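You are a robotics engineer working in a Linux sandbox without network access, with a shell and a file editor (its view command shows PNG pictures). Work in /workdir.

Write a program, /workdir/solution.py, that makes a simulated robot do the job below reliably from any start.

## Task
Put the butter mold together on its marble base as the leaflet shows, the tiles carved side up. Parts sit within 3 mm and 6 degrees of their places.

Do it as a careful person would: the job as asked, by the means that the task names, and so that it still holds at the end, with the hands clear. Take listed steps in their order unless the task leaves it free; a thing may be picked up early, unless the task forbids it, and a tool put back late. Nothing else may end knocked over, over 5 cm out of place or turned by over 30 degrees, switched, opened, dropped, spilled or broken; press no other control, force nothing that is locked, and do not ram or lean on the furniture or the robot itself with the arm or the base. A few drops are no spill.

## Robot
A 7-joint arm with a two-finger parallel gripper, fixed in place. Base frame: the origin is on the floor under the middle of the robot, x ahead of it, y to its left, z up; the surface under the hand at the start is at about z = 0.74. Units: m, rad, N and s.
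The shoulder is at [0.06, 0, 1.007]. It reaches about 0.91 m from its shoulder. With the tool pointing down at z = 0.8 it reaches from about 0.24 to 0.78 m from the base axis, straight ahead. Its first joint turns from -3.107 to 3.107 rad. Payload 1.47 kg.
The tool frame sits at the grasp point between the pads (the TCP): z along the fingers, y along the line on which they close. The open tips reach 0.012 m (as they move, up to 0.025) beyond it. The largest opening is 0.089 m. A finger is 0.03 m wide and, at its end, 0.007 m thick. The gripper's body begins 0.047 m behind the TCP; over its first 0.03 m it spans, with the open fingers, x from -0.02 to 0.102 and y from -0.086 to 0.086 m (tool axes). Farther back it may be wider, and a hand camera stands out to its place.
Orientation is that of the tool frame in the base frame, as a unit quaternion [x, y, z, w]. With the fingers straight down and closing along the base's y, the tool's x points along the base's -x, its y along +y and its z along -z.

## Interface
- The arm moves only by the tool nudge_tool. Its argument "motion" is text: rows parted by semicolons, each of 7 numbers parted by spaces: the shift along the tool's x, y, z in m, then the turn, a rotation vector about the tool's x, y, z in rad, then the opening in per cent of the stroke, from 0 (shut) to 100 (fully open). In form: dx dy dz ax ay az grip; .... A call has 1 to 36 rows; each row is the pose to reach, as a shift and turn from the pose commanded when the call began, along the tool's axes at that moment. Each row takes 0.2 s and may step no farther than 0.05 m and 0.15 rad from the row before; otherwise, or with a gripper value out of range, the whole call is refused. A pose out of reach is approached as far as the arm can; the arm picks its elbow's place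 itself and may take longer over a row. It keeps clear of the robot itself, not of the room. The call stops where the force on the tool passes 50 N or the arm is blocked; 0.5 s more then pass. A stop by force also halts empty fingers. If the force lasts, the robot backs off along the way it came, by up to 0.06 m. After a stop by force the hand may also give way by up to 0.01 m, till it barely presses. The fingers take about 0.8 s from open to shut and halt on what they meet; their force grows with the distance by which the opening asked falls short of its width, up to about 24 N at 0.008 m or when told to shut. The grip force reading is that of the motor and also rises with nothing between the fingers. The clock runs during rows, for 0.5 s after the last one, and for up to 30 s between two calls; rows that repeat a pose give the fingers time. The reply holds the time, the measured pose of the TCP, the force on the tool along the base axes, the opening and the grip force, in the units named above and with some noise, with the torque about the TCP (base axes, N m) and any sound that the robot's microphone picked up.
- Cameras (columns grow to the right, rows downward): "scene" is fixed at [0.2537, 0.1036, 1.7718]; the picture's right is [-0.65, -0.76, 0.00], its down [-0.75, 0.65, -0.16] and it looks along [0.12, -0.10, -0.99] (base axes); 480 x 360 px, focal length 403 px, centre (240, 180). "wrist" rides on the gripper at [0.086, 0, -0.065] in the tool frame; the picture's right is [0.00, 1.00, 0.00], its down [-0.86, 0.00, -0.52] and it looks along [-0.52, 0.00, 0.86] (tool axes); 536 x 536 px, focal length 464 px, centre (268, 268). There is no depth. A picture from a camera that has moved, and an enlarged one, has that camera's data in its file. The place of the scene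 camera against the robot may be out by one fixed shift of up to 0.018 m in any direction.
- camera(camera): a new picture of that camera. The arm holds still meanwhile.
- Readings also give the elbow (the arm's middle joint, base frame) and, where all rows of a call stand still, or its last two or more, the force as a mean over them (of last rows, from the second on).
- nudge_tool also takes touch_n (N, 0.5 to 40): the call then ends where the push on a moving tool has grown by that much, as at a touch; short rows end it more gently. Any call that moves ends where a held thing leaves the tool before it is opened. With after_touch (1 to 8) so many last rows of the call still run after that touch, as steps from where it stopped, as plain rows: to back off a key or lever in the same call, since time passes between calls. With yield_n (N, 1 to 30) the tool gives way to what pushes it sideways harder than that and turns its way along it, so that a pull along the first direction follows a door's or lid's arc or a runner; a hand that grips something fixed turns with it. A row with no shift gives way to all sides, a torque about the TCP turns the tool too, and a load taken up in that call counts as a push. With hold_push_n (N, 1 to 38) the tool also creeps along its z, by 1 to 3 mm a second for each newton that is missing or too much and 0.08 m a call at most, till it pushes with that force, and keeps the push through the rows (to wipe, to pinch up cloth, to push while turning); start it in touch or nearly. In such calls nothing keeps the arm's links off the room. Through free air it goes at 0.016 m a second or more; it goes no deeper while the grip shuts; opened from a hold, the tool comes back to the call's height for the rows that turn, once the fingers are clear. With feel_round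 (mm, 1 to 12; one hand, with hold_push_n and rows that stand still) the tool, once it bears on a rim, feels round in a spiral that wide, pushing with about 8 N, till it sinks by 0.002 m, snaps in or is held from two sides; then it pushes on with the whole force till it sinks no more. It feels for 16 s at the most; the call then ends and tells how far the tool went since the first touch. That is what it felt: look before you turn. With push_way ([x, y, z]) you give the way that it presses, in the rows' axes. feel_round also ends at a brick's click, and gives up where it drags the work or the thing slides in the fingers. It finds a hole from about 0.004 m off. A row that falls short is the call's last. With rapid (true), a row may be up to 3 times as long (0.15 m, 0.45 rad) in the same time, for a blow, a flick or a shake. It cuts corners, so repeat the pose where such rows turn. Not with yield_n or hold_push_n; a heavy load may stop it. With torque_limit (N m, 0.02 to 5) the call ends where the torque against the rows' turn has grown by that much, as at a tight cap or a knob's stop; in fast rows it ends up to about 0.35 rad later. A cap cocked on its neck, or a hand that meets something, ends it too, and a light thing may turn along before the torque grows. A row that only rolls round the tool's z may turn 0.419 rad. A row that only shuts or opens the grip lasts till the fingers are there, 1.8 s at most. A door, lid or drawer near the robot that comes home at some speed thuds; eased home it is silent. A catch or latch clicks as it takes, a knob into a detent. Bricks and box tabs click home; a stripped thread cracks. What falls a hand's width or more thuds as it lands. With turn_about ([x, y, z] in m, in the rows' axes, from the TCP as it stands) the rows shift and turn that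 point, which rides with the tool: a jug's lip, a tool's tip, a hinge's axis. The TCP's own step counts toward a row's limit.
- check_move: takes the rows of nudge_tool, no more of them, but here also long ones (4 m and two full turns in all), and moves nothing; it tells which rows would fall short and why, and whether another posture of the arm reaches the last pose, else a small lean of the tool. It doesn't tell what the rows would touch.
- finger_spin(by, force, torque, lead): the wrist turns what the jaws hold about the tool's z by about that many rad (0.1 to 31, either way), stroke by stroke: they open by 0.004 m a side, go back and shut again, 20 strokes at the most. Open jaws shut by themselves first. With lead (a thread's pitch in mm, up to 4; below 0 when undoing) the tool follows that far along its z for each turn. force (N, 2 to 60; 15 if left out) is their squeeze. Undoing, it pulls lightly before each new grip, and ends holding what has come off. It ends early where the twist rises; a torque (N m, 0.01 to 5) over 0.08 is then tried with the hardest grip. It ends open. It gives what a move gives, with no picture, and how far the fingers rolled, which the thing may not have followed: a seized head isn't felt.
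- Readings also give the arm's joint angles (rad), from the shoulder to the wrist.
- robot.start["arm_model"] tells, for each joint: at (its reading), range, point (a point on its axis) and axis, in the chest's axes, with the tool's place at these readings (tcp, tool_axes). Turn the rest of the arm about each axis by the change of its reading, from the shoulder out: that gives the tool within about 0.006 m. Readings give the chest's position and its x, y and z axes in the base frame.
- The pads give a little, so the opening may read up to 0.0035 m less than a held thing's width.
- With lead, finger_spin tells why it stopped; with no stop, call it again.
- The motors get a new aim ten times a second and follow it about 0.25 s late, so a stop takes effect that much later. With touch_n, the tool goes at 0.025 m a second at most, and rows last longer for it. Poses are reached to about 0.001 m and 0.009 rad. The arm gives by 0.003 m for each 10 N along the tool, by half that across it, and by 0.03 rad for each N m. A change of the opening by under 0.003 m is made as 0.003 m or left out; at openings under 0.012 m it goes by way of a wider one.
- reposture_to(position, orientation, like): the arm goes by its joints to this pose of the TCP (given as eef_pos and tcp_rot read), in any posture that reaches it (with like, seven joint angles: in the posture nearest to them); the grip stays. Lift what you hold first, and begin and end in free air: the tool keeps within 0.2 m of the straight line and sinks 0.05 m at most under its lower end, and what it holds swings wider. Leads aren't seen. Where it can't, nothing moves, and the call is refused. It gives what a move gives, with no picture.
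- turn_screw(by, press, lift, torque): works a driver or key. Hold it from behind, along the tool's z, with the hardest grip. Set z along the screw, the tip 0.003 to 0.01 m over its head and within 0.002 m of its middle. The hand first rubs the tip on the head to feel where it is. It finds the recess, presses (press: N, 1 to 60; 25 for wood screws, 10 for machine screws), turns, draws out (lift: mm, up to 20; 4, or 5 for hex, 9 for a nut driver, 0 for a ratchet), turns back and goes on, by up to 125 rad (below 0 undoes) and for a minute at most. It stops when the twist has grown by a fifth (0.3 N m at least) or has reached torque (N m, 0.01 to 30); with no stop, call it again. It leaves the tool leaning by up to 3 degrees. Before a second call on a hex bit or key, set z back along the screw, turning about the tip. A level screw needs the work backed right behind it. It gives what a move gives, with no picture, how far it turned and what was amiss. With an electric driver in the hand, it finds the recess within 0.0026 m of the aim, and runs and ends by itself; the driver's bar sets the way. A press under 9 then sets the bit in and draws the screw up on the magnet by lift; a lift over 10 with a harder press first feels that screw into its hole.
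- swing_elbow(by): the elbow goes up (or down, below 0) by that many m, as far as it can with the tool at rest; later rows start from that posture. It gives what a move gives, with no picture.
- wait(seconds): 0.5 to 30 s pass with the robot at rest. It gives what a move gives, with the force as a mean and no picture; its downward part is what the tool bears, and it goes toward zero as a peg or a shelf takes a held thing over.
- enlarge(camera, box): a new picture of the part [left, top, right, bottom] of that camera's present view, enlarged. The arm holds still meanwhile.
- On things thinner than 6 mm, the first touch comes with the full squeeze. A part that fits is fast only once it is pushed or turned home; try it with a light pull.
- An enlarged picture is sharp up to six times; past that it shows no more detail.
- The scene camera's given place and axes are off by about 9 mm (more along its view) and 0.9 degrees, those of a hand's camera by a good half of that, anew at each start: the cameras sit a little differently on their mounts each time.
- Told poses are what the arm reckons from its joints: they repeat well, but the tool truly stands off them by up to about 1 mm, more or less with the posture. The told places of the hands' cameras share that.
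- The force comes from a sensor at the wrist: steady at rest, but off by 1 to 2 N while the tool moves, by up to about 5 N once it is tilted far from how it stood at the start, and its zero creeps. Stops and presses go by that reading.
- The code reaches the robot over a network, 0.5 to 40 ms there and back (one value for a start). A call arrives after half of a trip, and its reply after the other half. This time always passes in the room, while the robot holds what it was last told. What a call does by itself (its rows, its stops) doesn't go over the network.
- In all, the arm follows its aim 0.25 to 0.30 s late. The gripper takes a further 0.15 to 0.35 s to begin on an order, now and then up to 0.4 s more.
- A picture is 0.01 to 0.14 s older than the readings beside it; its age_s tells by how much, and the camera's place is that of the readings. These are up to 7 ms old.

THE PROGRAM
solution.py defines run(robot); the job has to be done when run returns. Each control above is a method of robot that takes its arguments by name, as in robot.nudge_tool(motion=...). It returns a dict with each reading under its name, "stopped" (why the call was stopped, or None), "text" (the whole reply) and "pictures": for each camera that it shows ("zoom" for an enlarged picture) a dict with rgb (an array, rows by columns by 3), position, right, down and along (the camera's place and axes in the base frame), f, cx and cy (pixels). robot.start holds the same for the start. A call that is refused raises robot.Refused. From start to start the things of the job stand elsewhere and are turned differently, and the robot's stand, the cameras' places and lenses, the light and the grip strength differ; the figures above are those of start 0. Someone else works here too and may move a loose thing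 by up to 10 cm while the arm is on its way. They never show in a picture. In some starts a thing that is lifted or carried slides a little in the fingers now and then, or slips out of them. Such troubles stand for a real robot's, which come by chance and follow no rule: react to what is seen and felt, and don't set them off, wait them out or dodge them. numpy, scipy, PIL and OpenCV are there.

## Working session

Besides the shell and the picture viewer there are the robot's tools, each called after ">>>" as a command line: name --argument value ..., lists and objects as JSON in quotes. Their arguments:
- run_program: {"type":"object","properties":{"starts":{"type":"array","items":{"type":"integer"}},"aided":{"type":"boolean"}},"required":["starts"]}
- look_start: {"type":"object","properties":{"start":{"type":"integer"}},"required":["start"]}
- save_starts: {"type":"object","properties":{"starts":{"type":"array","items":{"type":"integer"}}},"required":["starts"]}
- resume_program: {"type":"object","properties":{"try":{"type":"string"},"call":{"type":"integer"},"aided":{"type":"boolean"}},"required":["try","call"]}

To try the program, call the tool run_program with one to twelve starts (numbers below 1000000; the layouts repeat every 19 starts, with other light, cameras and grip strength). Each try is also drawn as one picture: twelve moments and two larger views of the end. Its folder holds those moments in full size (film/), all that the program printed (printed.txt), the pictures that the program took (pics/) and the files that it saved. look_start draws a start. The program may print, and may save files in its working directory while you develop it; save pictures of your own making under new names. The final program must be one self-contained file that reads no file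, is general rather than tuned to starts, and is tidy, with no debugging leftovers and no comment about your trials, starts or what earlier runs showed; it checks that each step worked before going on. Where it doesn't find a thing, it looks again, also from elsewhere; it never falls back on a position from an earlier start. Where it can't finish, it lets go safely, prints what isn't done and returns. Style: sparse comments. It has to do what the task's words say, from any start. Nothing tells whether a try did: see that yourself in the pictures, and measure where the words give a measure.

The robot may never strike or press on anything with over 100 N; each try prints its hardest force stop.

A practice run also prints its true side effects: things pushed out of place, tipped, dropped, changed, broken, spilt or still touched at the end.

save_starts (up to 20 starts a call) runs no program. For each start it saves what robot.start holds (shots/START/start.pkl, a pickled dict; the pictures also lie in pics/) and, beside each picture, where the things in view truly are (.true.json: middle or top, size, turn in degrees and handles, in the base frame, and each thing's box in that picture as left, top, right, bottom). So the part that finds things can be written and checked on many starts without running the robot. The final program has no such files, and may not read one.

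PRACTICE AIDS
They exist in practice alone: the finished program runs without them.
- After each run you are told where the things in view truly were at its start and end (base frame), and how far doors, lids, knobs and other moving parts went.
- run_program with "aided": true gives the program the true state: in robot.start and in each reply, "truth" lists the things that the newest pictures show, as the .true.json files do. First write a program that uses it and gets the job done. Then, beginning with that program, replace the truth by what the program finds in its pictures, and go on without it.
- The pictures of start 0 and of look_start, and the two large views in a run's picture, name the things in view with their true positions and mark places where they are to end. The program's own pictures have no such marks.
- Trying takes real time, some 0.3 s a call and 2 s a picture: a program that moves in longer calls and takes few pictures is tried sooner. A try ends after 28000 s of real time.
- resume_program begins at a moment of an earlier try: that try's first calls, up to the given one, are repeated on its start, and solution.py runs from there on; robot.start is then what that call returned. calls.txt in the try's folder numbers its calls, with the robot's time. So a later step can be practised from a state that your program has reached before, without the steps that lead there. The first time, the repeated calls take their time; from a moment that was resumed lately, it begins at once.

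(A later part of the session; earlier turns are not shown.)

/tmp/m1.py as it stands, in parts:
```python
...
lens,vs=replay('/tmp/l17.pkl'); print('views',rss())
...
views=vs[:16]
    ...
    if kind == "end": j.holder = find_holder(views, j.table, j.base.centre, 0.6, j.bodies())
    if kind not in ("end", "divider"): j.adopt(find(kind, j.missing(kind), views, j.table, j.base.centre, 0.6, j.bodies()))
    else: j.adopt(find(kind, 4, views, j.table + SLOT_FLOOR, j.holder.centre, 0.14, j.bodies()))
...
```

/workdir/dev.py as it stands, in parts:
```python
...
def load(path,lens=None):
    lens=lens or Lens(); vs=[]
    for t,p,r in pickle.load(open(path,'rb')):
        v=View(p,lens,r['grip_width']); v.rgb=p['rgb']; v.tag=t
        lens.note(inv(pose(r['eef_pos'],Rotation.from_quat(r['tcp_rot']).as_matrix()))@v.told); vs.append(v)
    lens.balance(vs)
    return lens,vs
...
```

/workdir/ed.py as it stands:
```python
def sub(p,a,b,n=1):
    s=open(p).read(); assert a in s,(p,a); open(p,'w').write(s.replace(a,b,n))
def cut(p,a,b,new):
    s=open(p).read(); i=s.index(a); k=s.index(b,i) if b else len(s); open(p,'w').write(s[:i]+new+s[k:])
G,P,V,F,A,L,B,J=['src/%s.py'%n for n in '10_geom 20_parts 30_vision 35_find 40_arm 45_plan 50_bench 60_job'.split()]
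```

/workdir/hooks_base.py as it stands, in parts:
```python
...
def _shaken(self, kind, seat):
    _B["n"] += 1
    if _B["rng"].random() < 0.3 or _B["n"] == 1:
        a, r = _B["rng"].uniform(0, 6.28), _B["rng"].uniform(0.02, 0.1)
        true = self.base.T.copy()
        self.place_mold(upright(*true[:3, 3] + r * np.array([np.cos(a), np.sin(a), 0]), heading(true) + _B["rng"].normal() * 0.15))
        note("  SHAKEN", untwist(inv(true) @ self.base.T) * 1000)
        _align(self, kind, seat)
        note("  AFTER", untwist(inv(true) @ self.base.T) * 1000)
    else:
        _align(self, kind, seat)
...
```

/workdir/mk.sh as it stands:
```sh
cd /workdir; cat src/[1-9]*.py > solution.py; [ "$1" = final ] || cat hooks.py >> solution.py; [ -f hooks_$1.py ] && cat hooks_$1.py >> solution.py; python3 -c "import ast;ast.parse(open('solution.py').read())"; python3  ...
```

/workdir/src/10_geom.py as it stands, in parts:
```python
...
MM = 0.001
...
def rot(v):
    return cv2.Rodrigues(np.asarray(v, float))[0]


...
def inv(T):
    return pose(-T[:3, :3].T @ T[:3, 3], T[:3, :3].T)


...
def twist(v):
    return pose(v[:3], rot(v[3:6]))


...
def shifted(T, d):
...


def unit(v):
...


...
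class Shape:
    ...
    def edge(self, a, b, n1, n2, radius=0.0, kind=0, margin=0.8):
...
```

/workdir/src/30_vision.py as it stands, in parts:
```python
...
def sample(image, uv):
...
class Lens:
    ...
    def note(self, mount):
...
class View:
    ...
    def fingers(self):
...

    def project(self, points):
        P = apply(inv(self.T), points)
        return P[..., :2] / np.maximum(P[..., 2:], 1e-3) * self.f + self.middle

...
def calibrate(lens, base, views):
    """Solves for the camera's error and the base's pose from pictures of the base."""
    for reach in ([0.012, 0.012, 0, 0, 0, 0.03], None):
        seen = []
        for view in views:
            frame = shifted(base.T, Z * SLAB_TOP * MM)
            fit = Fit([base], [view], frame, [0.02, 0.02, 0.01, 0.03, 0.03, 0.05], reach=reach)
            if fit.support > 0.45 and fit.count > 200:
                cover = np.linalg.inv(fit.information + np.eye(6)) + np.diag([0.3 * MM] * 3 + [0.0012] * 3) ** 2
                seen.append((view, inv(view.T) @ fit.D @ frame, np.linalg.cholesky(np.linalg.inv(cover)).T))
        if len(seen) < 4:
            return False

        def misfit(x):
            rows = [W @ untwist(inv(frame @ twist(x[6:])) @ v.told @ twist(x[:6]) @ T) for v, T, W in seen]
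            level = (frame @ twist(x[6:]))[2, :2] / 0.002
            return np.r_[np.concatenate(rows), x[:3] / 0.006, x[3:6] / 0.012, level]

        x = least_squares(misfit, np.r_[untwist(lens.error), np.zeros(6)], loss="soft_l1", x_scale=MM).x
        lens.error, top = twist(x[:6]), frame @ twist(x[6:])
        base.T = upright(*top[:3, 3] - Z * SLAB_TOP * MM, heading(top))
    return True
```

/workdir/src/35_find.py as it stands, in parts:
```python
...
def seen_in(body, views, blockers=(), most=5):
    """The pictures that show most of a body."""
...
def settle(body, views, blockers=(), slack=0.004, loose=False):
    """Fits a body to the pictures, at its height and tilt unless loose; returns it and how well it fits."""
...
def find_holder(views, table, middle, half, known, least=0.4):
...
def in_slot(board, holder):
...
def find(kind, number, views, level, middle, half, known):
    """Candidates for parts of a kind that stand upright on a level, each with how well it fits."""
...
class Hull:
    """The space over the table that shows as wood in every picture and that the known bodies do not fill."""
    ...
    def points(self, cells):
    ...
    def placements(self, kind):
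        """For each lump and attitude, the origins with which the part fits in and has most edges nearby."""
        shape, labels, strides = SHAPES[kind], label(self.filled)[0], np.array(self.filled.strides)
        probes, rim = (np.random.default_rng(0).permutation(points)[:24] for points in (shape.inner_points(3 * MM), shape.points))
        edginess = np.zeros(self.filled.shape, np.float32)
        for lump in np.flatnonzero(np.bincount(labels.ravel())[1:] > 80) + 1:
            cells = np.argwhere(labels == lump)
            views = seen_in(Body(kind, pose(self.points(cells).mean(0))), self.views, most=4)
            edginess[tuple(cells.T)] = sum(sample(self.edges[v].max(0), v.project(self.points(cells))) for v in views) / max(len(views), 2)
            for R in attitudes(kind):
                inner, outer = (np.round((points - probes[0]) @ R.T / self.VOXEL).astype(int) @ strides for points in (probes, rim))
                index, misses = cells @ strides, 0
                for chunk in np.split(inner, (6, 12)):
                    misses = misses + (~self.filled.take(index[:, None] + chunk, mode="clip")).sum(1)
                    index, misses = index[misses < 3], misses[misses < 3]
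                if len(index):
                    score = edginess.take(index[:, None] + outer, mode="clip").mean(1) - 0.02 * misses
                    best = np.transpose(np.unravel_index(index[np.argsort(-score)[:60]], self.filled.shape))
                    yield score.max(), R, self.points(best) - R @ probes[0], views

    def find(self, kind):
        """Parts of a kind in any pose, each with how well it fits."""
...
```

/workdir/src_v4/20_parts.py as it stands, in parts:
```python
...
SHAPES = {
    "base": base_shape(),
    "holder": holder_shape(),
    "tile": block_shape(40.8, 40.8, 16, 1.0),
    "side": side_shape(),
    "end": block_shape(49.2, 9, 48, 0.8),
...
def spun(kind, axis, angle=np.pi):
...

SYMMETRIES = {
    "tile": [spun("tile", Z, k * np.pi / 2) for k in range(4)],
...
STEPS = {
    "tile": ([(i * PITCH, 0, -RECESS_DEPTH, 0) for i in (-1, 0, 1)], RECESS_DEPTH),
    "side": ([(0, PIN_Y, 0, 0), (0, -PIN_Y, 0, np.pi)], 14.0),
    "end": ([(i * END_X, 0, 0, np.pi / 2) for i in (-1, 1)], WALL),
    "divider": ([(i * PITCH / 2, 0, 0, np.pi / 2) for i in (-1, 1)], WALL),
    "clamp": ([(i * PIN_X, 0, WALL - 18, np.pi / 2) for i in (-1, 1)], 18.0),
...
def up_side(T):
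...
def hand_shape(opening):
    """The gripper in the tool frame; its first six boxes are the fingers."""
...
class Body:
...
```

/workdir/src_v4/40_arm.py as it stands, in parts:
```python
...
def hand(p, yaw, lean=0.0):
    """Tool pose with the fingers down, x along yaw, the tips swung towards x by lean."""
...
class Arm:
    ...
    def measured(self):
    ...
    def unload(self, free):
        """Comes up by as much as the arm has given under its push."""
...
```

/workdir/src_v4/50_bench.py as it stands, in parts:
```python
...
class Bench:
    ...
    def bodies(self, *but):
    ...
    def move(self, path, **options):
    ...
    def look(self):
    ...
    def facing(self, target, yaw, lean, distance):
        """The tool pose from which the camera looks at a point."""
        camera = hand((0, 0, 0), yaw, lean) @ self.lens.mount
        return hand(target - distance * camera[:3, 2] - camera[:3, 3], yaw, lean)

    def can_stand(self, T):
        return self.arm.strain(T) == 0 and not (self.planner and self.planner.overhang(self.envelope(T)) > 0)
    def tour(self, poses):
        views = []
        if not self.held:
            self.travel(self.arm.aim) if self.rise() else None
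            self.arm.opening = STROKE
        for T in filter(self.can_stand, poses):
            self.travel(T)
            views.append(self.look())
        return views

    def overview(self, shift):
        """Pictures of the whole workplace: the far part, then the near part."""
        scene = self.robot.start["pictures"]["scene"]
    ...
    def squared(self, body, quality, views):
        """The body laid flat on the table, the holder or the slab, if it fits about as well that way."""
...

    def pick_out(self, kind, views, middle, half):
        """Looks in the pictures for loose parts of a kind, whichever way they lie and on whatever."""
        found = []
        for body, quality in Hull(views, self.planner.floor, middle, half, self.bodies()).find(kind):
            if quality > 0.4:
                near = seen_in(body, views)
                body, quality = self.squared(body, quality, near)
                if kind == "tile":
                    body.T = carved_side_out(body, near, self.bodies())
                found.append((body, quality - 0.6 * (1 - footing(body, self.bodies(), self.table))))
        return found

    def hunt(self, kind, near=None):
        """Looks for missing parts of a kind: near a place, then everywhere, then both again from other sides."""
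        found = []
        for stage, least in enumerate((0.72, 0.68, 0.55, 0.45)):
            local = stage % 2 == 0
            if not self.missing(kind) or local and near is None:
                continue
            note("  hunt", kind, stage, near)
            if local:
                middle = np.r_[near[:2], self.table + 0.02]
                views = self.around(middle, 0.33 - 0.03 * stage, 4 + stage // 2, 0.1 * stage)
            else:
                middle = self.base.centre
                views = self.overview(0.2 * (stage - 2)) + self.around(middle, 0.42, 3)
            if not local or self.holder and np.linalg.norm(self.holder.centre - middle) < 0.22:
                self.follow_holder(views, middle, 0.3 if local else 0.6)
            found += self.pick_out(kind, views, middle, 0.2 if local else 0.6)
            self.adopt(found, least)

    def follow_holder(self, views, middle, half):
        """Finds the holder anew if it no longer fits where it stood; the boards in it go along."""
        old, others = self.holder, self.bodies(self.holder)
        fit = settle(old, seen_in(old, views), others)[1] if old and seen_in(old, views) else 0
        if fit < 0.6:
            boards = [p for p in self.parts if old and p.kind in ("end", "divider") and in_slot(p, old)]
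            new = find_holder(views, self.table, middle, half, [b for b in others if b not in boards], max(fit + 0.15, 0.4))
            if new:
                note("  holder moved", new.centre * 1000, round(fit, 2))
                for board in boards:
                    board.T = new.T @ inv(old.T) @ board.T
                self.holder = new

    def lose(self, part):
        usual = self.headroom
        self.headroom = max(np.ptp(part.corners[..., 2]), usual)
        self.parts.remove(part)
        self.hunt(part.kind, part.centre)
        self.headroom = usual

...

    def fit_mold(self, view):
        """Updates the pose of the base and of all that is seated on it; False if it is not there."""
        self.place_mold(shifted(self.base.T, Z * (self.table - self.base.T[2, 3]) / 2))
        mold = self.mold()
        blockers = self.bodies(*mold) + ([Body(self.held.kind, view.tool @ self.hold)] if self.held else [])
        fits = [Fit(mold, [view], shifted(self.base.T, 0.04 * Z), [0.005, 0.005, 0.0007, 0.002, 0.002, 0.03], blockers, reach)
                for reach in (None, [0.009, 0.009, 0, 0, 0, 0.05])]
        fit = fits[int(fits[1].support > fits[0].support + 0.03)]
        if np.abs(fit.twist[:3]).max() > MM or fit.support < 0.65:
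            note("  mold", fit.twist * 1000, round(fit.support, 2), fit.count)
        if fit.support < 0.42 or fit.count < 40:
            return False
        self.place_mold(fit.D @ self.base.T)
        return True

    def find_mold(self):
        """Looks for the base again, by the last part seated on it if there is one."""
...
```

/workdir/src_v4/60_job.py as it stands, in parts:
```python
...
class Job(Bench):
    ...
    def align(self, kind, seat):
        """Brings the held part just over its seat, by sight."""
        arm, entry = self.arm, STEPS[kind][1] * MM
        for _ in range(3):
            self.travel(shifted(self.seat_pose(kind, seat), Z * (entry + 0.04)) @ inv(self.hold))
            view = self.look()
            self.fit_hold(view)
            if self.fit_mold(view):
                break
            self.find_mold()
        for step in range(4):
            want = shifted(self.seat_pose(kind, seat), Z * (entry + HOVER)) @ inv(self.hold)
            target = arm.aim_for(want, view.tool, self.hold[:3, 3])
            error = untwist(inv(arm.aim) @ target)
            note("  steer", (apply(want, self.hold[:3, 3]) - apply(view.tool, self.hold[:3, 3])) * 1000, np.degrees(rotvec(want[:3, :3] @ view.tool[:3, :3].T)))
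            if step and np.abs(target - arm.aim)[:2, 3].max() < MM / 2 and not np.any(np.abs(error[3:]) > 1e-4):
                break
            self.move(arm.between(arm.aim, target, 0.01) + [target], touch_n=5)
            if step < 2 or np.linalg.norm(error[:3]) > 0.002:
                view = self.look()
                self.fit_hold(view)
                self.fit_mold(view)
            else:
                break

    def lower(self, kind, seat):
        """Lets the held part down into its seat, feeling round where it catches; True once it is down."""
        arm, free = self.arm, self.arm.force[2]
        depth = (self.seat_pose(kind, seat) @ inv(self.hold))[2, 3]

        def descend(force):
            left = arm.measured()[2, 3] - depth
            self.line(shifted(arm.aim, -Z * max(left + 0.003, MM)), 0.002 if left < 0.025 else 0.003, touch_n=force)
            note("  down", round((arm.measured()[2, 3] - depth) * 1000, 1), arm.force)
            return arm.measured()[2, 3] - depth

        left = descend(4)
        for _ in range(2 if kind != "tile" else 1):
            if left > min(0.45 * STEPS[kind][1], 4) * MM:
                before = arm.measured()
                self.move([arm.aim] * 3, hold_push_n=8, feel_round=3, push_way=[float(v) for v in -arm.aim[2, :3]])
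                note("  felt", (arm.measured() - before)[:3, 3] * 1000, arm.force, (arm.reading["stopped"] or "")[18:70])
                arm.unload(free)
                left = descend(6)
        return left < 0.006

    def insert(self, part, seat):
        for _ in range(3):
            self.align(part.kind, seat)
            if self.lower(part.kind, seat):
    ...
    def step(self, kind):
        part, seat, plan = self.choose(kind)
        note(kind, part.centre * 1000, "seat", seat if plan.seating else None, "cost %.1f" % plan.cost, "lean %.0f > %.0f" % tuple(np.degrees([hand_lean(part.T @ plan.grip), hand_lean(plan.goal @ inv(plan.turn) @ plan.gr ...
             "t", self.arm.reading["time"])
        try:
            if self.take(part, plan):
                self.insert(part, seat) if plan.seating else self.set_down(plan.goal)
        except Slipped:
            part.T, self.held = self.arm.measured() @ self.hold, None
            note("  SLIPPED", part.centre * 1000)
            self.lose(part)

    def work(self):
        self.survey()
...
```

```bash
cd /workdir && cat > /tmp/e2.py <<'E'
from ed import *
sub(F,'np.bincount(labels.ravel())[1:] > 80) + 1:','np.bincount(labels[self.filled]) > 80):')
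sub(F,'sum(sample(self.edges[v].max(0), v.project(self.points(cells))) for v in views)','sum(sample(self.edges[v].max(0), v.project(self.points(cells))) / 255 for v in views)')

# --- boards are a little wider than high
sub(P,'''SYMMETRIES = {''','''BOARDS = ("end", "divider")
SYMMETRIES = {''')
sub(B,'''    def pick_out(self, kind, views, middle, half):
        """Looks in the pictures for loose parts of a kind, whichever way they lie and on whatever."""
        found = []
        for body, quality in Hull(views, self.planner.floor, middle, half, self.bodies()).find(kind):
            if quality > 0.4:
                near = seen_in(body, views)
                body, quality = self.squared(body, quality, near)
''','''    def pick_out(self, kind, views, middle, half, guesses):
        """Looks in the pictures for loose parts of a kind, whichever way they lie and on whatever."""
        found = []
        guessed = [settle(b, seen_in(b, views), self.bodies(), 0.006) for b in guesses if seen_in(b, views)]
        for body, quality in guessed + Hull(views, self.planner.floor, middle, half, self.bodies()).find(kind):
            if quality > 0.4:
                near = seen_in(body, views)
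                if kind in BOARDS and up_side(body.T) in ("+x", "-x"):
                    # A board is almost square; one that stands is taken to stand on its proper edge.
                    body.T = body.T @ spun(kind, Y, np.pi / 2)
                body, quality = self.squared(body, quality, near)
''')
sub(B,'''    def hunt(self, kind, near=None):''','''    def hunt(self, kind, near=None, guesses=()):''')
sub(B,'''self.pick_out(kind, views, middle, 0.2 if local else 0.6)''','''self.pick_out(kind, views, middle, 0.2 if local else 0.6, guesses)''')
sub(B,'''        fit = settle(old, seen_in(old, views), others)[1] if old and seen_in(old, views) else 0
        if fit < 0.6:
            boards = [p for p in self.parts if old and p.kind in ("end", "divider") and in_slot(p, old)]
            new = find_holder(views, self.table, middle, half, [b for b in others if b not in boards], max(fit + 0.15, 0.4))
            if new:
                note("  holder moved", new.centre * 1000, round(fit, 2))
                for board in boards:
                    board.T = new.T @ inv(old.T) @ board.T
                self.holder = new

    def lose(self, part):
        usual = self.headroom
        self.headroom = max(np.ptp(part.corners[..., 2]), usual)
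        self.parts.remove(part)
        self.hunt(part.kind, part.centre)
''','''        boards = [p for p in self.parts if old and p.kind in BOARDS and in_slot(p, old)]
        new, fit = settle(old, seen_in(old, views), others) if old and seen_in(old, views) else (None, 0)
        if fit < 0.6:
            new = find_holder(views, self.table, middle, half, [b for b in others if b not in boards], max(fit + 0.15, 0.4))
            note("  holder moved", new.centre * 1000, round(fit, 2)) if new else None
        if new:
            for board in boards:
                board.T = new.T @ inv(old.T) @ board.T
            self.holder = new

    def lose(self, part, guesses=()):
        """Forgets where a part is and looks for it again."""
        usual = self.headroom
        self.headroom = max(np.ptp(part.corners[..., 2]), usual)
        self.parts.remove(part)
        self.hunt(part.kind, part.centre, guesses)
''')
sub(J,'''        except Slipped:
            part.T, self.held = self.arm.measured() @ self.hold, None
            note("  SLIPPED", part.centre * 1000)
            self.lose(part)
''','''        except Slipped:
            back = Body(kind, part.T)
            part.T, self.held = self.arm.measured() @ self.hold, None
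            note("  SLIPPED", part.centre * 1000)
            self.lose(part, [back])
''')
sub(J,'''            return False
        view, others = self.look(), self.bodies(part)
''','''            return False
        if part.kind in BOARDS and plan.width > 0.04 and abs(self.arm.width - plan.width) > 0.6 * MM and self.other_edges(part, plan):
            return False
        view, others = self.look(), self.bodies(part)
''')
sub(J,'''        if part.kind in BOARDS and plan.width > 0.04 and abs(self.arm.width - plan.width) > 0.6 * MM and self.other_edges(part, plan):
            return False
''','''        square = (SHAPES[part.kind].hi[0] * 2 + SHAPES[part.kind].hi[2]) / 2
        if part.kind in BOARDS and plan.width > 0.04 and (self.arm.width > square) != (plan.width > square):
            # Only the fingers can tell a board's width from its height.
            part.T = part.T @ spun(part.kind, Y, np.pi / 2)
            note("  other edges", self.arm.width * 1000)
            return False
''')
sub(B,'if kind not in ("end", "divider"):','if kind not in BOARDS:')

# --- looking round with a part in the hand
sub(B,'''        camera = hand((0, 0, 0), yaw, lean) @ self.lens.mount
        return hand(target - distance * camera[:3, 2] - camera[:3, 3], yaw, lean)
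''','''        camera = hand((0, 0, 0), yaw, lean) @ self.lens.mount
        ray = unit(camera[:3, 2] - 0.3 * bool(self.held) * camera[:3, 1])
        return hand(target - distance * ray - camera[:3, 3], yaw, lean)
''')
sub(B,'''            views.append(self.look())
        return views
''','''            views.append(self.look())
            if self.held:
                views[-1].hide(Body(self.held.kind, self.hold))
        return views
''')
sub(V,'''    def project(self, points):''','''    def hide(self, load):
        """Counts a held part, given in the tool frame, as a piece of the fingers."""
        corners = load.corners
        self.hand_shape.boxes = np.r_[self.hand_shape.boxes, np.stack([corners.min(1), corners.max(1)], 1)]

    def project(self, points):''')
E
python3 /tmp/e2.py; sh mk.sh; python3 /tmp/m1.py | grep -v found; grep -n "SHAKEN\|AFTER\|find mold\|  mold" runs/020_start*/notes.txt | cut -c1-150 | head -70
```

```text
start (98, 98)
views (192, 195)
base (202, 212)
cal (225, 234)
side (249, 269)
presser (252, 273)
end (251, 273)
divider (251, 273)
tile (260, 273)
clamp (253, 277)
floor (282, 291)
choose tile (296, 323) 7.315503835678101
choose side (315, 341) 1.727524995803833
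choose end (322, 398) 5.2393553256988525
choose divider (337, 408) 5.076247930526733
choose clamp (322, 413) 5.319131135940552
choose presser (375, 413) 3.538259983062744
runs/020_start57/notes.txt:21:[17]   SHAKEN [ 8.4 19.9  0.   0.   0.  81.8]
runs/020_start57/notes.txt:22:[18]   mold [ -9.1  -7.4   0.3  -0.3   0.4 -77. ] 0.3 312
runs/020_start57/notes.txt:23:[21]   find mold [ 0.   0.  -0.   0.  -0.  -0.1] 0.7263513513513513 1480
runs/020_start57/notes.txt:26:[23]   AFTER [-0.  -0.3  0.7  0.   0.   0.5]
runs/020_start57/notes.txt:53:[42]   SHAKEN [ 54.7  35.6   0.    0.    0.  162.9]
runs/020_start57/notes.txt:55:[43]   mold [ -1.2   7.7   0.3  -0.1   0.  -56.9] 0.16 380
runs/020_start57/notes.txt:56:[46]   find mold [ 0.   0.  -0.   0.  -0.  -0.2] 0.6959276018099547 2210
runs/020_start57/notes.txt:60:[49]   AFTER [ 0.8  0.   0.2  0.   0.  -0.3]
runs/020_start57/notes.txt:81:[62]   SHAKEN [  61.1   33.6    0.     0.     0.  -126.5]
runs/020_start57/notes.txt:82:[63]   mold [-9.  -8.9 -0.1  0.  -0.  41.2] 0.12 922
runs/020_start57/notes.txt:83:[66]   find mold [ 0.  -0.1 -0.   0.  -0.   0.1] 0.4930156121610518 3651
runs/020_start57/notes.txt:84:[69]   find mold [ 0.  -0.1 -0.  -0.  -0.   0.1] 0.74424755355726 3781
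runs/020_start57/notes.txt:87:[71]   AFTER [-0.3  0.3  0.1  0.   0.  -0.4]
runs/020_start57/notes.txt:93:[74]   SHAKEN [-38.9   5.5   0.    0.    0.   -0.2]
runs/020_start57/notes.txt:94:[75]   mold [-8.1 -5.7  0.2 -0.1 -0.2  1.4] 0.49 1387
runs/020_start57/notes.txt:96:[76]   mold [-0.1 -0.1  0.5 -0.3  0.2  0.4] 0.51 956
runs/020_start57/notes.txt:98:[76]   AFTER [-47.2  -0.3   0.2   0.    0.    1.6]
runs/020_start57/notes.txt:104:[76]   SHAKEN [ 11.9 -81.6   0.    0.    0.  103.6]
runs/020_start57/notes.txt:106:[77]   mold [ 0.5 -0.2 -0.1 -0.  -0.  -0.1] 0.04 1251
runs/020_start57/notes.txt:107:[80]   find mold [-0.1  0.1 -0.   0.  -0.  -0.1] 0.5661196911196911 4144
runs/020_start57/notes.txt:108:[81]   mold [ 5.1 -0.1  0.2 -1.  -0.2 -1.6] 0.86 1215
runs/020_start57/notes.txt:111:[82]   AFTER [47.2  0.1 -0.5  0.   0.  -0.5]
runs/020_start57/notes.txt:124:[90]   SHAKEN [ 82.8 -41.1   0.    0.    0.   20.4]
runs/020_start57/notes.txt:125:[91]   mold [ 0.2 -0.2  0.   0.  -0.  -8.1] 0.07 783
runs/020_start57/notes.txt:126:[94]   find mold [-0.  -0.1 -0.  -0.  -0.  -0. ] 0.8291139240506329 4266
runs/020_start57/notes.txt:129:[96]   AFTER [-0.  -0.4  0.4  0.   0.  -1.2]
runs/020_start57/notes.txt:143:[105]   SHAKEN [-63.1  27.5   0.    0.    0.   34.7]
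runs/020_start57/notes.txt:144:[106]   mold [  4.   -1.4  -0.    0.    0.  -33. ] 0.22 332
runs/020_start57/notes.txt:145:[109]   find mold [ 0.   0.1 -0.  -0.  -0.  -0. ] 0.494154895275207 4106
runs/020_start57/notes.txt:146:[112]   find mold [ 0.  0. -0. -0. -0. -0.] 0.16063506887695542 4283
runs/020_start58/notes.txt:17:[17]   SHAKEN [  17.9  -24.7    0.     0.     0.  -363.5]
runs/020_start58/notes.txt:19:[18]   mold [-0.3  0.1  0.2  0.1  0.1 -2.9] 0.07 319
runs/020_start58/notes.txt:20:[21]   find mold [ 0.2 -0.1 -0.   0.  -0.   0.4] 0.8526970954356846 1446
runs/020_start58/notes.txt:24:[24]   AFTER [-0.7 -0.  -0.1  0.   0.   1.5]
runs/020_start58/notes.txt:37:[32]   SHAKEN [  58.7   10.9    0.     0.     0.  -209.4]
runs/020_start58/notes.txt:38:[33]   mold [ -9.   -9.1  -0.2   0.1  -0.  -23.8] 0.08 331
runs/020_start58/notes.txt:39:[36]   find mold [ 0.2 -0.1  0.  -0.  -0.   0.2] 0.8149100257069408 1945
runs/020_start58/notes.txt:44:[39]   AFTER [-0.5 -0.2  0.2  0.   0.   1.6]
runs/020_start58/notes.txt:59:[47]   SHAKEN [  -9.4   24.9    0.     0.     0.  -106.7]
runs/020_start58/notes.txt:61:[48]   mold [-0.1 -0.1 -0.3  0.  -0.1 -3.1] 0.22 794
runs/020_start58/notes.txt:62:[51]   find mold [ 0.1 -0.  -0.   0.  -0.   0.1] 0.6773670557717251 3084
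runs/020_start58/notes.txt:66:[54]   AFTER [ 0.1 -0.7  0.1  0.   0.  -0.7]
runs/020_start58/notes.txt:80:[63]   SHAKEN [-38.2  29.3   0.    0.    0.  135.3]
runs/020_start58/notes.txt:81:[64]   mold [ 0.2 -0.   0.  -0.  -0.   0.4] 0.17 944
runs/020_start58/notes.txt:82:[67]   find mold [-0.   0.1  0.  -0.   0.  -0.1] 0.8480655182151935 3541
runs/020_start58/notes.txt:85:[69]   AFTER [-0.3 -0.1  0.1  0.   0.   0.4]
runs/020_start58/notes.txt:120:[93]   SHAKEN [-52.3 -61.1   0.    0.    0.  -84.7]
runs/020_start58/notes.txt:121:[94]   mold [  7.7   2.2  -0.1  -0.2   0.1 -33.6] 0.15 328
runs/020_start58/notes.txt:122:[97]   find mold [-0.2  0.5 -0.   0.  -0.  -1. ] 0.17501907911472908 3931
runs/020_start58/notes.txt:123:[100]   find mold [ 0.3 -0.2 -0.   0.  -0.   0.7] 0.18925401775005996 4169
runs/020_start61/notes.txt:24:[17]   SHAKEN [ 29.  -49.9   0.    0.    0.   39.6]
runs/020_start61/notes.txt:25:[18]   mold [ -5.9  10.3  -0.4  -0.1   0.2 -22.7] 0.14 229
runs/020_start61/notes.txt:26:[21]   find mold [-0. -0. -0.  0. -0. -0.] 0.8549931600547196 1462
runs/020_start61/notes.txt:30:[23]   AFTER [-0.7  0.   0.3  0.   0.   0.6]
runs/020_start61/notes.txt:42:[29]   mold [ -1.5   2.2   0.1  -0.2  -0.8 -14.6] 0.95 238
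runs/020_start61/notes.txt:47:[31]   SHAKEN [  33.2   76.1    0.     0.     0.  -142.8]
runs/020_start61/notes.txt:48:[32]   mold [-0.2  0.2  0.1 -0.  -0.1  1.1] 0.08 423
runs/020_start61/notes.txt:49:[35]   find mold [ 0.1 -0.1 -0.  -0.  -0.   0.1] 0.7366010077874484 2183
runs/020_start61/notes.txt:51:[36]   mold [-0.1 -0.3 -0.2  0.7  0.4 -3.4] 0.65 425
runs/020_start61/notes.txt:55:[38]   AFTER [-0.5 -0.7  0.2  0.   0.  -3.4]
runs/020_start61/notes.txt:68:[45]   mold [ 1.2  2.9 -0.3  1.3  0.   8.5] 0.68 582
runs/020_start61/notes.txt:74:[49]   mold [-0.   0.1  0.3 -1.2 -0.5 -1.6] 0.65 465
runs/020_start61/notes.txt:90:[58]   SHAKEN [-33.6   2.1   0.    0.    0.  -26.6]
runs/020_start61/notes.txt:91:[59]   mold [-8.9 -2.4  0.4 -0.  -0.1 26.1] 0.52 866
runs/020_start61/notes.txt:93:[60]   mold [-4.3 -0.   0.2  0.5 -0.6 -0.3] 0.67 615
runs/020_start61/notes.txt:96:[61]   mold [-0.  -0.   0.3  0.3 -0.5 -0.1] 0.65 654
runs/020_start61/notes.txt:98:[61]   AFTER [-46.9  -0.    0.    0.    0.   -0.8]
runs/020_start61/notes.txt:105:[62]   mold [ 0.3  1.8 -0.6 -0.5 -0.1 14.7] 0.65 915
runs/020_start61/notes.txt:107:[63]   mold [ 0.3 -0.1  0.2 -0.3 -0.8 -0.4] 0.64 606
runs/020_start61/notes.txt:116:[65]   mold [ 0.4  0.1  0.4 -0.3 -0.5  0.7] 0.58 874Traceback (most recent call last):
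  File "/tmp/m1.py", line 21, in <module>
    t=time.time(); j.pick_out('tile',views,j.base.centre,0.6); print('pick_out',rss(),time.time()-t)
                   ~~~~~~~~~~^^^^^^^^^^^^^^^^^^^^^^^^^^^^^^^^
TypeError: Bench.pick_out() missing 1 required positional argument: 'guesses'
```

```bash
cd /workdir && cat > /tmp/e3.py <<'E'
from ed import *
sub(B,'''    def fit_mold(self, view):
        """Updates the pose of the base and of all that is seated on it; False if it is not there."""''','''    def fit_mold(self, view, most=0.02):
        """Updates the pose of the base and of all that is seated on it; False if it has moved by more than most."""''')
sub(B,'if fit.support < 0.42 or fit.count < 40:','if fit.support < 0.42 or fit.count < 40 or np.linalg.norm(fit.twist[:2]) > most:')
sub(J,'''            if self.fit_mold(view):
                break
            self.find_mold()
        for step''','''            if self.fit_mold(view, 0.005):
                break
            self.find_mold()
        for step''')
E
python3 /tmp/e3.py; sed -i 's/j.base.centre,0.6); print(.pick_out/j.base.centre,0.6,[]); print('"'"'pick_out/' /tmp/m1.py; python3 /tmp/m1.py | tail -1
python3 - <<'E'
import re,glob
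import numpy as np
# size of mold corrections in natural runs
v=[]
for d in sorted(glob.glob('/workdir/runs/021_*')+glob.glob('/workdir/runs/019_*')):
    L=open(d+'/notes.txt').read().splitlines()
    for i,l in enumerate(L):
        if '  mold ' in l:
            n=[float(x) for x in re.findall(r'-?\d+\.\d*',l)]
            prev=next(x.split()[1] for x in L[i-1::-1] if x.split()[1] not in('hold','elbow','REFUSED','risky'))
            v.append((round(np.hypot(n[0],n[1]),1),n[5],n[6],prev,d[-7:]))
print([x for x in sorted(v,reverse=True) if x[3]=='pinch'][:10]); print(sorted(v,reverse=True)[:14])
E
sed -i 's/if _B\["rng"\].random() < 0.3 or _B\["n"\] == 1:/if _B["rng"].random() < 0.15 or kind == "presser" and not _B.setdefault("p", 0):\n        _B["p"] = _B.get("p", 0) + (kind == "presser")/' hooks_base.py; sh mk.sh base; cat hooks_base.py
```

```text
pick_out (411, 487) 28.30770492553711
[(np.float64(1.6), -2.2, 0.73, 'pinch', 'start39'), (np.float64(0.5), 3.9, 0.65, 'pinch', 'start80'), (np.float64(0.1), 2.8, 0.57, 'pinch', 'start79')]
[(np.float64(9.7), 42.2, 0.91, 'down', 'start77'), (np.float64(7.3), 6.8, 0.87, 'down', 'start86'), (np.float64(6.2), -27.9, 0.83, 'down', 'start39'), (np.float64(5.3), -12.7, 0.8, 'down', 'start86'), (np.float64(5.2), 7.2, 0.82, 'down', 'start80'), (np.float64(5.0), 24.3, 0.84, 'down', 'start83'), (np.float64(5.0), 1.6, 0.62, 'down', 'start76'), (np.float64(4.7), -23.2, 0.6, 'down', 'start51'), (np.float64(4.5), 15.8, 1.0, 'down', 'start80'), (np.float64(4.3), 1.8, 0.9, 'down', 'start39'), (np.float64(4.3), -7.6, 0.9, 'down', 'start39'), (np.float64(4.2), -25.7, 0.86, 'down', 'start82'), (np.float64(4.1), -1.7, 0.87, 'down', 'start39'), (np.float64(4.0), 23.2, 0.7, 'down', 'start79')]


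_align = Job.align
_B = {"n": 0, "rng": np.random.default_rng()}
def _shaken(self, kind, seat):
    _B["n"] += 1
    if _B["rng"].random() < 0.15 or kind == "presser" and not _B.setdefault("p", 0):
        _B["p"] = _B.get("p", 0) + (kind == "presser")
        a, r = _B["rng"].uniform(0, 6.28), _B["rng"].uniform(0.02, 0.1)
        true = self.base.T.copy()
        self.place_mold(upright(*true[:3, 3] + r * np.array([np.cos(a), np.sin(a), 0]), heading(true) + _B["rng"].normal() * 0.15))
        note("  SHAKEN", untwist(inv(true) @ self.base.T) * 1000)
        _align(self, kind, seat)
        note("  AFTER", untwist(inv(true) @ self.base.T) * 1000)
    else:
        _align(self, kind, seat)
Job.align = _shaken
```

View /workdir/runs/021_start86/film.png

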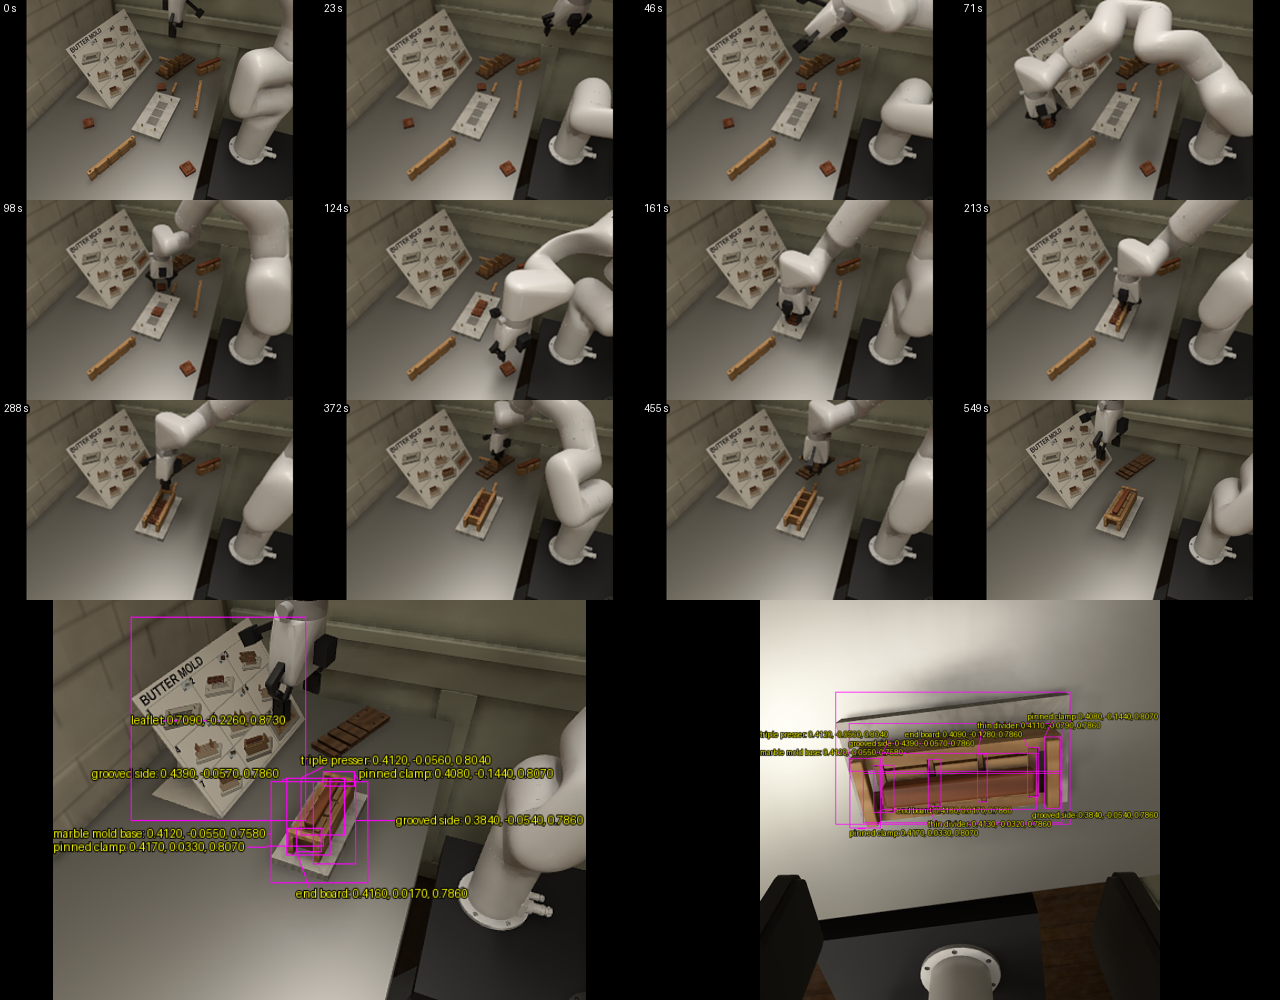

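```bash
cd /workdir && ls runs/021_start86/film; cat felt.py; python3 felt.py 021 | cut -c1-200
```

```text
00_0s.png
01_23s.png
02_46s.png
03_71s.png
04_98s.png
05_124s.png
06_161s.png
07_213s.png
08_288s.png
09_372s.png
10_455s.png
11_549s.png
import sys,re,glob
for d in sorted(glob.glob('runs/%s_start*'%sys.argv[1])):
    if len(sys.argv)>2 and d.split('start')[1] not in sys.argv[2:]: continue
    L=[re.sub(r'\s+',' ',l) for l in open(d+'/notes.txt').read().splitlines()]; cur=''
    for i,l in enumerate(L):
        w=l.split(' ')
        if len(w)>1 and w[1] in('tile','side','end','divider','clamp','presser'): cur=w[1]+' '+re.search(r'lean (\S+ > \S+)',l).group(1)+' '+re.search(r' w\d+',l).group(0)
        if len(w)>1 and w[1]=='felt':
            m=next((x for x in L[i+1:i+4] if ' mold ' in x),'')
            print(d[-2:],w[0],cur,'|',' '.join(L[i-1].split(' ')[2:])[:26],'|',re.search(r'\[[^\]]*\]',l[6:]).group(0),l[-28:],'|',L[i+1].split(' ')[2],'|',' '.join(m.split(' ')[2:])[:22])
76 [36] tile 15 > 15  w41 | 2.2 [-0.8 -0.2 -0.2] | [-2. -4.5 -1.6] . -4.5 -1.6] [-4.8 3.7 7.6]  | 0.6 | [-4.9 1.2 0.4 0.2 -0.1
76 [42] side 0 > -0  w13 | 10.8 [-0.1 -1.2 -1.4] | [ -1.4 -0.9 -11.6]  or is held from two sides;  | -0.8 | [-1.5 1. 0.1 1.1 0.4 7
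76 [54] end 0 > 0  w9 | 48.3 [-0.1 0.1 0.4] | [ 1.6 0. -47.9]  or is held from two sides;  | 0.4 | 
77 [19] tile 0 > 0  w41 | 1.4 [-0.3 0.2 0. ] | [-0.5 -1.9 -1.5]  or is held from two sides;  | -0.0 | [-0.6 2.3 -0.1 -0.3 -0
77 [36] side 0 > -0  w13 | 11.1 [-0.6 0.2 -1. ] | [ 2. -9.4 -12.1] . -9.4 -12.1] [3.3 8.9 5.4]  | -1.0 | [-8.5 4.7 0.1 -0.3 0.7
77 [41] side -0 > -0  w13 | 12.0 [-0.7 0. 0. ] | [ -1. -0.9 -12. ]  or is held from two sides;  | -0.2 | 
78 [47] side 15 > 15  w13 | 11.7 [-0.7 -0.1 -1. ] | [ -3.9 -3.6 -13. ]  -3.6 -13. ] [-0.6 0.2 6.8]  | -1.4 | [ -3.6 0.3 -0.1 -0. 0.
78 [52] end 0 > -0  w9 | 46.9 [-0.4 -0.2 0. ] | [ -0.8 -0.8 -46.8]  or is held from two sides;  | 0.1 | 
78 [57] end -0 > -0  w9 | 46.7 [-0.5 -0.1 0.3] | [ 0.1 0.1 -46.4]  or is held from two sides;  | 0.2 | 
78 [63] divider 0 > -0  w5 | 45.6 [ 0.2 -0.2 0.3] | [ -0.2 -0.5 -46.1]  or is held from two sides;  | -0.5 | 
79 [31] tile 15 > 15  w41 | 2.1 [ 0.1 -0.2 -0.2] | [ 0.1 -4.2 -2.6]  -4.2 -2.6] [-0.7 -1.3 8.5]  | -0.5 | [-2.1 2.3 -0.8 -0.4 -0
79 [43] side -0 > -0  w13 | 11.2 [ 0. -0.6 -1.1] | [ -0.3 -4.1 -13. ]  -4.1 -13. ] [-6.5 -5. 7.2]  | -1.7 | [-2.1 3.4 -0.4 0.7 0.6
80 [19] tile 0 > -0  w41 | 2.0 [ 0.4 0.1 -0.3] | [-5. -4. -3.5] . -4. -3.5] [ 2.6 -5.1 7.3]  | -1.5 | [-2.7 3.6 -0.3 -0.1 -0
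80 [32] tile -15 > -15  w41 | 4.6 [ 0.1 -0.2 0. ] | [-3.5 2.6 -3.1] 5 2.6 -3.1] [-2.8 -0.7 8.5]  | 1.7 | [4.1 3.2 0. 0.3 1.2 7.
80 [69] clamp 0 > -0  w12 | 17.8 [0.1 0.1 0.7] | [ -3.3 -0.4 -18.5]  or is held from two sides;  | -0.7 | 
81 [54] side -0 > 0  w13 | 11.0 [-0.8 0.1 0. ] | [ -2. -0.5 -15. ]  or is held from two sides;  | -4.2 | [ 1.8 1.3 0.2 1.8 -0.4
81 [60] end -0 > -0  w9 | 47.5 [-0.6 -0.3 0.6] | [ -1.5 -0.6 -47.3]  or is held from two sides;  | 0.2 | 
81 [65] end 0 > -0  w9 | 46.8 [-0.3 -0.3 -0.4] | [ -0.8 -0.5 -46.4]  or is held from two sides;  | 0.3 | 
82 [30] tile 0 > 0  w41 | 4.3 [ 0.1 -0.5 0.8] | [-2.7 -3.3 -3.4]  -3.3 -3.4] [ 6.8 -3.1 8.3]  | 0.5 | [ 0.9 2.3 -0.1 -0.3 -0
82 [41] side 0 > -0  w13 | 11.3 [-0.5 0. -0.8] | [ -4.2 0.1 -13. ] .2 0.1 -13. ] [1.5 8.4 7.6]  | -1.7 | [ 1.3 3.7 0.3 -0. -0.7
82 [57] divider -0 > -0  w5 | 46.5 [-0.3 0.6 0. ] | [ -5.4 -0.6 -46.4] 4 -0.6 -46.4] [0.2 0.7 0.2]  | -0.6 | [ 1.8 3.8 0.4 0.9 -0.3
82 [62] divider -0 > -0  w5 | 47.9 [-1. 0.5 0.6] | [ -1.2 0.1 -47.4]  or is held from two sides;  | 0.5 | 
83 [25] tile 0 > 0  w41 | 2.3 [ 0.1 -0.4 0.7] | [-1. -1.9 -2. ]  or is held from two sides;  | 0.3 | 
83 [30] tile 0 > 0  w41 | 1.9 [ 0.4 -0.3 0.4] | [-2.7 -4. -2.2] .7 -4. -2.2] [ 3. -2.5 8.6]  | -0.4 | [ 0.3 3.4 0.4 0.1 -1. 
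83 [41] side -0 > 0  w13 | 11.1 [ 0.3 -0.4 -0.4] | [ -4.2 -3.5 -12.8] .2 -3.5 -12.8] [2.7 0. 7. ]  | -1.7 | [ 2.1 4.5 0.2 0.7 0.2 
83 [47] end 0 > 0  w9 | 46.7 [ 0.3 -0.2 0.1] | [ 1.1 -3.3 -46.4]  -3.3 -46.4] [-0.1 1.6 7.2]  | 0.7 | [-2. 1.2 -0. 1.7 0.3 -
83 [52] end -0 > 0  w9 | 48.0 [ 0.4 -0.4 0. ] | [ -0.5 -0.4 -46.7]  or is held from two sides;  | 1.3 | 
83 [62] divider -0 > 0  w5 | 46.6 [ 0.4 -0.2 -0.1] | [ -1.3 -1.6 -45.6]  or is held from two sides;  | 1.0 | 
83 [73] clamp -0 > -0  w12 | 16.1 [ 0.3 -0.2 0. ] | [ -3.5 -2.8 -16.1] -2.8 -16.1] [-1.8 -1.3 9.4]  | 0.2 | [ 1.1 1.3 -0.6 -0.9 -0
84 [19] tile 0 > 0  w41 | 1.9 [ 0. 0. -0.3] | [-2. -0.6 -3.6] -2. -0.6 -3.6] [5.3 8. 7.7]  | -1.8 | [-1.2 2.1 0.1 -0.8 -0.
84 [25] tile -0 > -0  w41 | 1.8 [-0.5 0.5 -0.3] | [-3.6 -0.7 -3.8]  -0.7 -3.8] [-2.1 0.6 10.2]  | -2.0 | [ -0.9 2.2 -0.4 -0.5 -
84 [37] side 0 > 0  w13 | 11.0 [-0.4 0.7 -0.6] | [ -0.7 1.5 -12.4]  or is held from two sides;  | -1.4 | [1.4 1. 0.2 0.8 0.1 8.
84 [49] end 0 > -0  w9 | 14.1 [ 0.5 -0.4 -0.6] | [ -1. -1.4 -13.4]  or is held from two sides;  | 0.7 | 
85 [19] tile 0 > 0  w41 | 1.7 [-0.1 -0.2 -0.2] | [-0.8 -0.8 -3.7] -0.8 -3.7] [-2.6 -0.4 10.1]  | -2.0 | [-0.8 1.5 -0.1 0.2 0.2
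85 [24] tile -0 > -0  w41 | 2.3 [-1. -0.1 0. ] | [-0.9 -1.7 -4.9] 9 -1.7 -4.9] [-9. -5.9 9.2]  | -2.4 | [-1.3 0.7 -0.2 0.2 1.7
85 [30] tile 0 > -0  w41 | 2.9 [-0.6 -0.2 0.5] | [-2.9 -2.8 -3.1]  or is held from two sides;  | -0.2 | [ -1.1 3.1 -0.1 0.9 1.
86 [31] tile -0 > 0  w41 | 1.5 [ 0.1 -0.4 -0.1] | [-3.2 0.7 -2.8] -3.2 0.7 -2.8] [3. 1.1 5. ]  | -1.3 | [ 0.9 3.4 -0.6 0.5 -0.
86 [37] side 0 > 0  w13 | 11.5 [ 0.3 -0.4 -0.9] | [ -8. -3.9 -13.5] . -3.9 -13.5] [6.5 1.3 0.5]  | -2.0 | [-3.6 6.4 -0.2 0.4 0.9
86 [49] end -0 > 0  w9 | 48.0 [ 0.2 -0.5 -0.1] | [ -4.5 -4.1 -47.5]  -4.1 -47.5] [-0.5 1.9 7.1]  | 0.5 | [ -4.6 2.6 0.1 -0.3 -0
86 [61] divider -0 > 0  w5 | 47.0 [ 0.3 -0.3 0. ] | [ -2.9 -2.4 -47.1]  or is held from two sides;  | -0.1 | [-3.2 1. -0. -0.2 0.2 
```

```bash
cd /workdir && cat > /tmp/e4.py <<'E'
from ed import *
cut(J,'''        left = descend(4)
''','''        return left < 0.006''','''        left = descend(4)
        for radius in (1.2, 2.2, None):
            if left > (min(0.45 * STEPS[kind][1], 4) if radius else 4) * MM:
                before, down = arm.measured(), (-arm.aim[2, :3]).tolist()
                if radius:
                    ring = [np.round(radius * rot(Z * a)[:, 0]) * MM for a in np.arange(20) * np.pi / 8]
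                    self.move([shifted(arm.aim, d) for d in ring] + [arm.aim] * 2, hold_push_n=6, push_way=down)
                else:
                    self.move([arm.aim] * 3, hold_push_n=8, feel_round=3, push_way=down)
                note("  felt", radius, (arm.measured() - before)[:3, 3] * 1000, arm.force, (arm.reading["stopped"] or "")[18:70])
                arm.unload(free)
                left = descend(6)
''')
sub(J,'''"""Lets the held part down into its seat, feeling round where it catches; True once it is down."""''','''"""Lets the held part down into its seat, rubbing it round where it catches; True once it is down."""''')
E
python3 /tmp/e4.py; sed -i 's/random() < 0.15 or/random() < 0.06 or/' hooks_base.py; sh mk.sh base
cat > felt.py <<'E'
import sys,re,glob
for d in sorted(glob.glob('runs/%s_start*'%sys.argv[1])):
    if len(sys.argv)>2 and d.split('start')[1] not in sys.argv[2:]: continue
    L=[re.sub(r'\s+',' ',l) for l in open(d+'/notes.txt').read().splitlines()]; cur=''; row=[]; out=[]
    for i,l in enumerate(L):
        w=l.split(' ')
        if len(w)<2: continue
        num=[float(v) for v in re.findall(r'-?\d+\.\d*',l)]
        if w[1] in('tile','side','end','divider','clamp','presser'): cur=w[1][:3]; row=[]
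        if w[1]=='down': row.append('%.1f'%num[0])
        if w[1]=='felt': row.append('<%s dz%.1f f%.0f>'%(w[2],num[-4],num[-1]))
        if w[1]=='mold' and row: row.append('M%.1f'%(num[0]**2+num[1]**2)**.5)
        if w[1]=='seated' and len(row)>2: out.append(cur+w[0]+' '+' '.join(row)+' s%.2f/%.1f'%(num[0],num[3]))
    print(d.split('start')[1],' | '.join(out))
E
```

```text
(no output)
```

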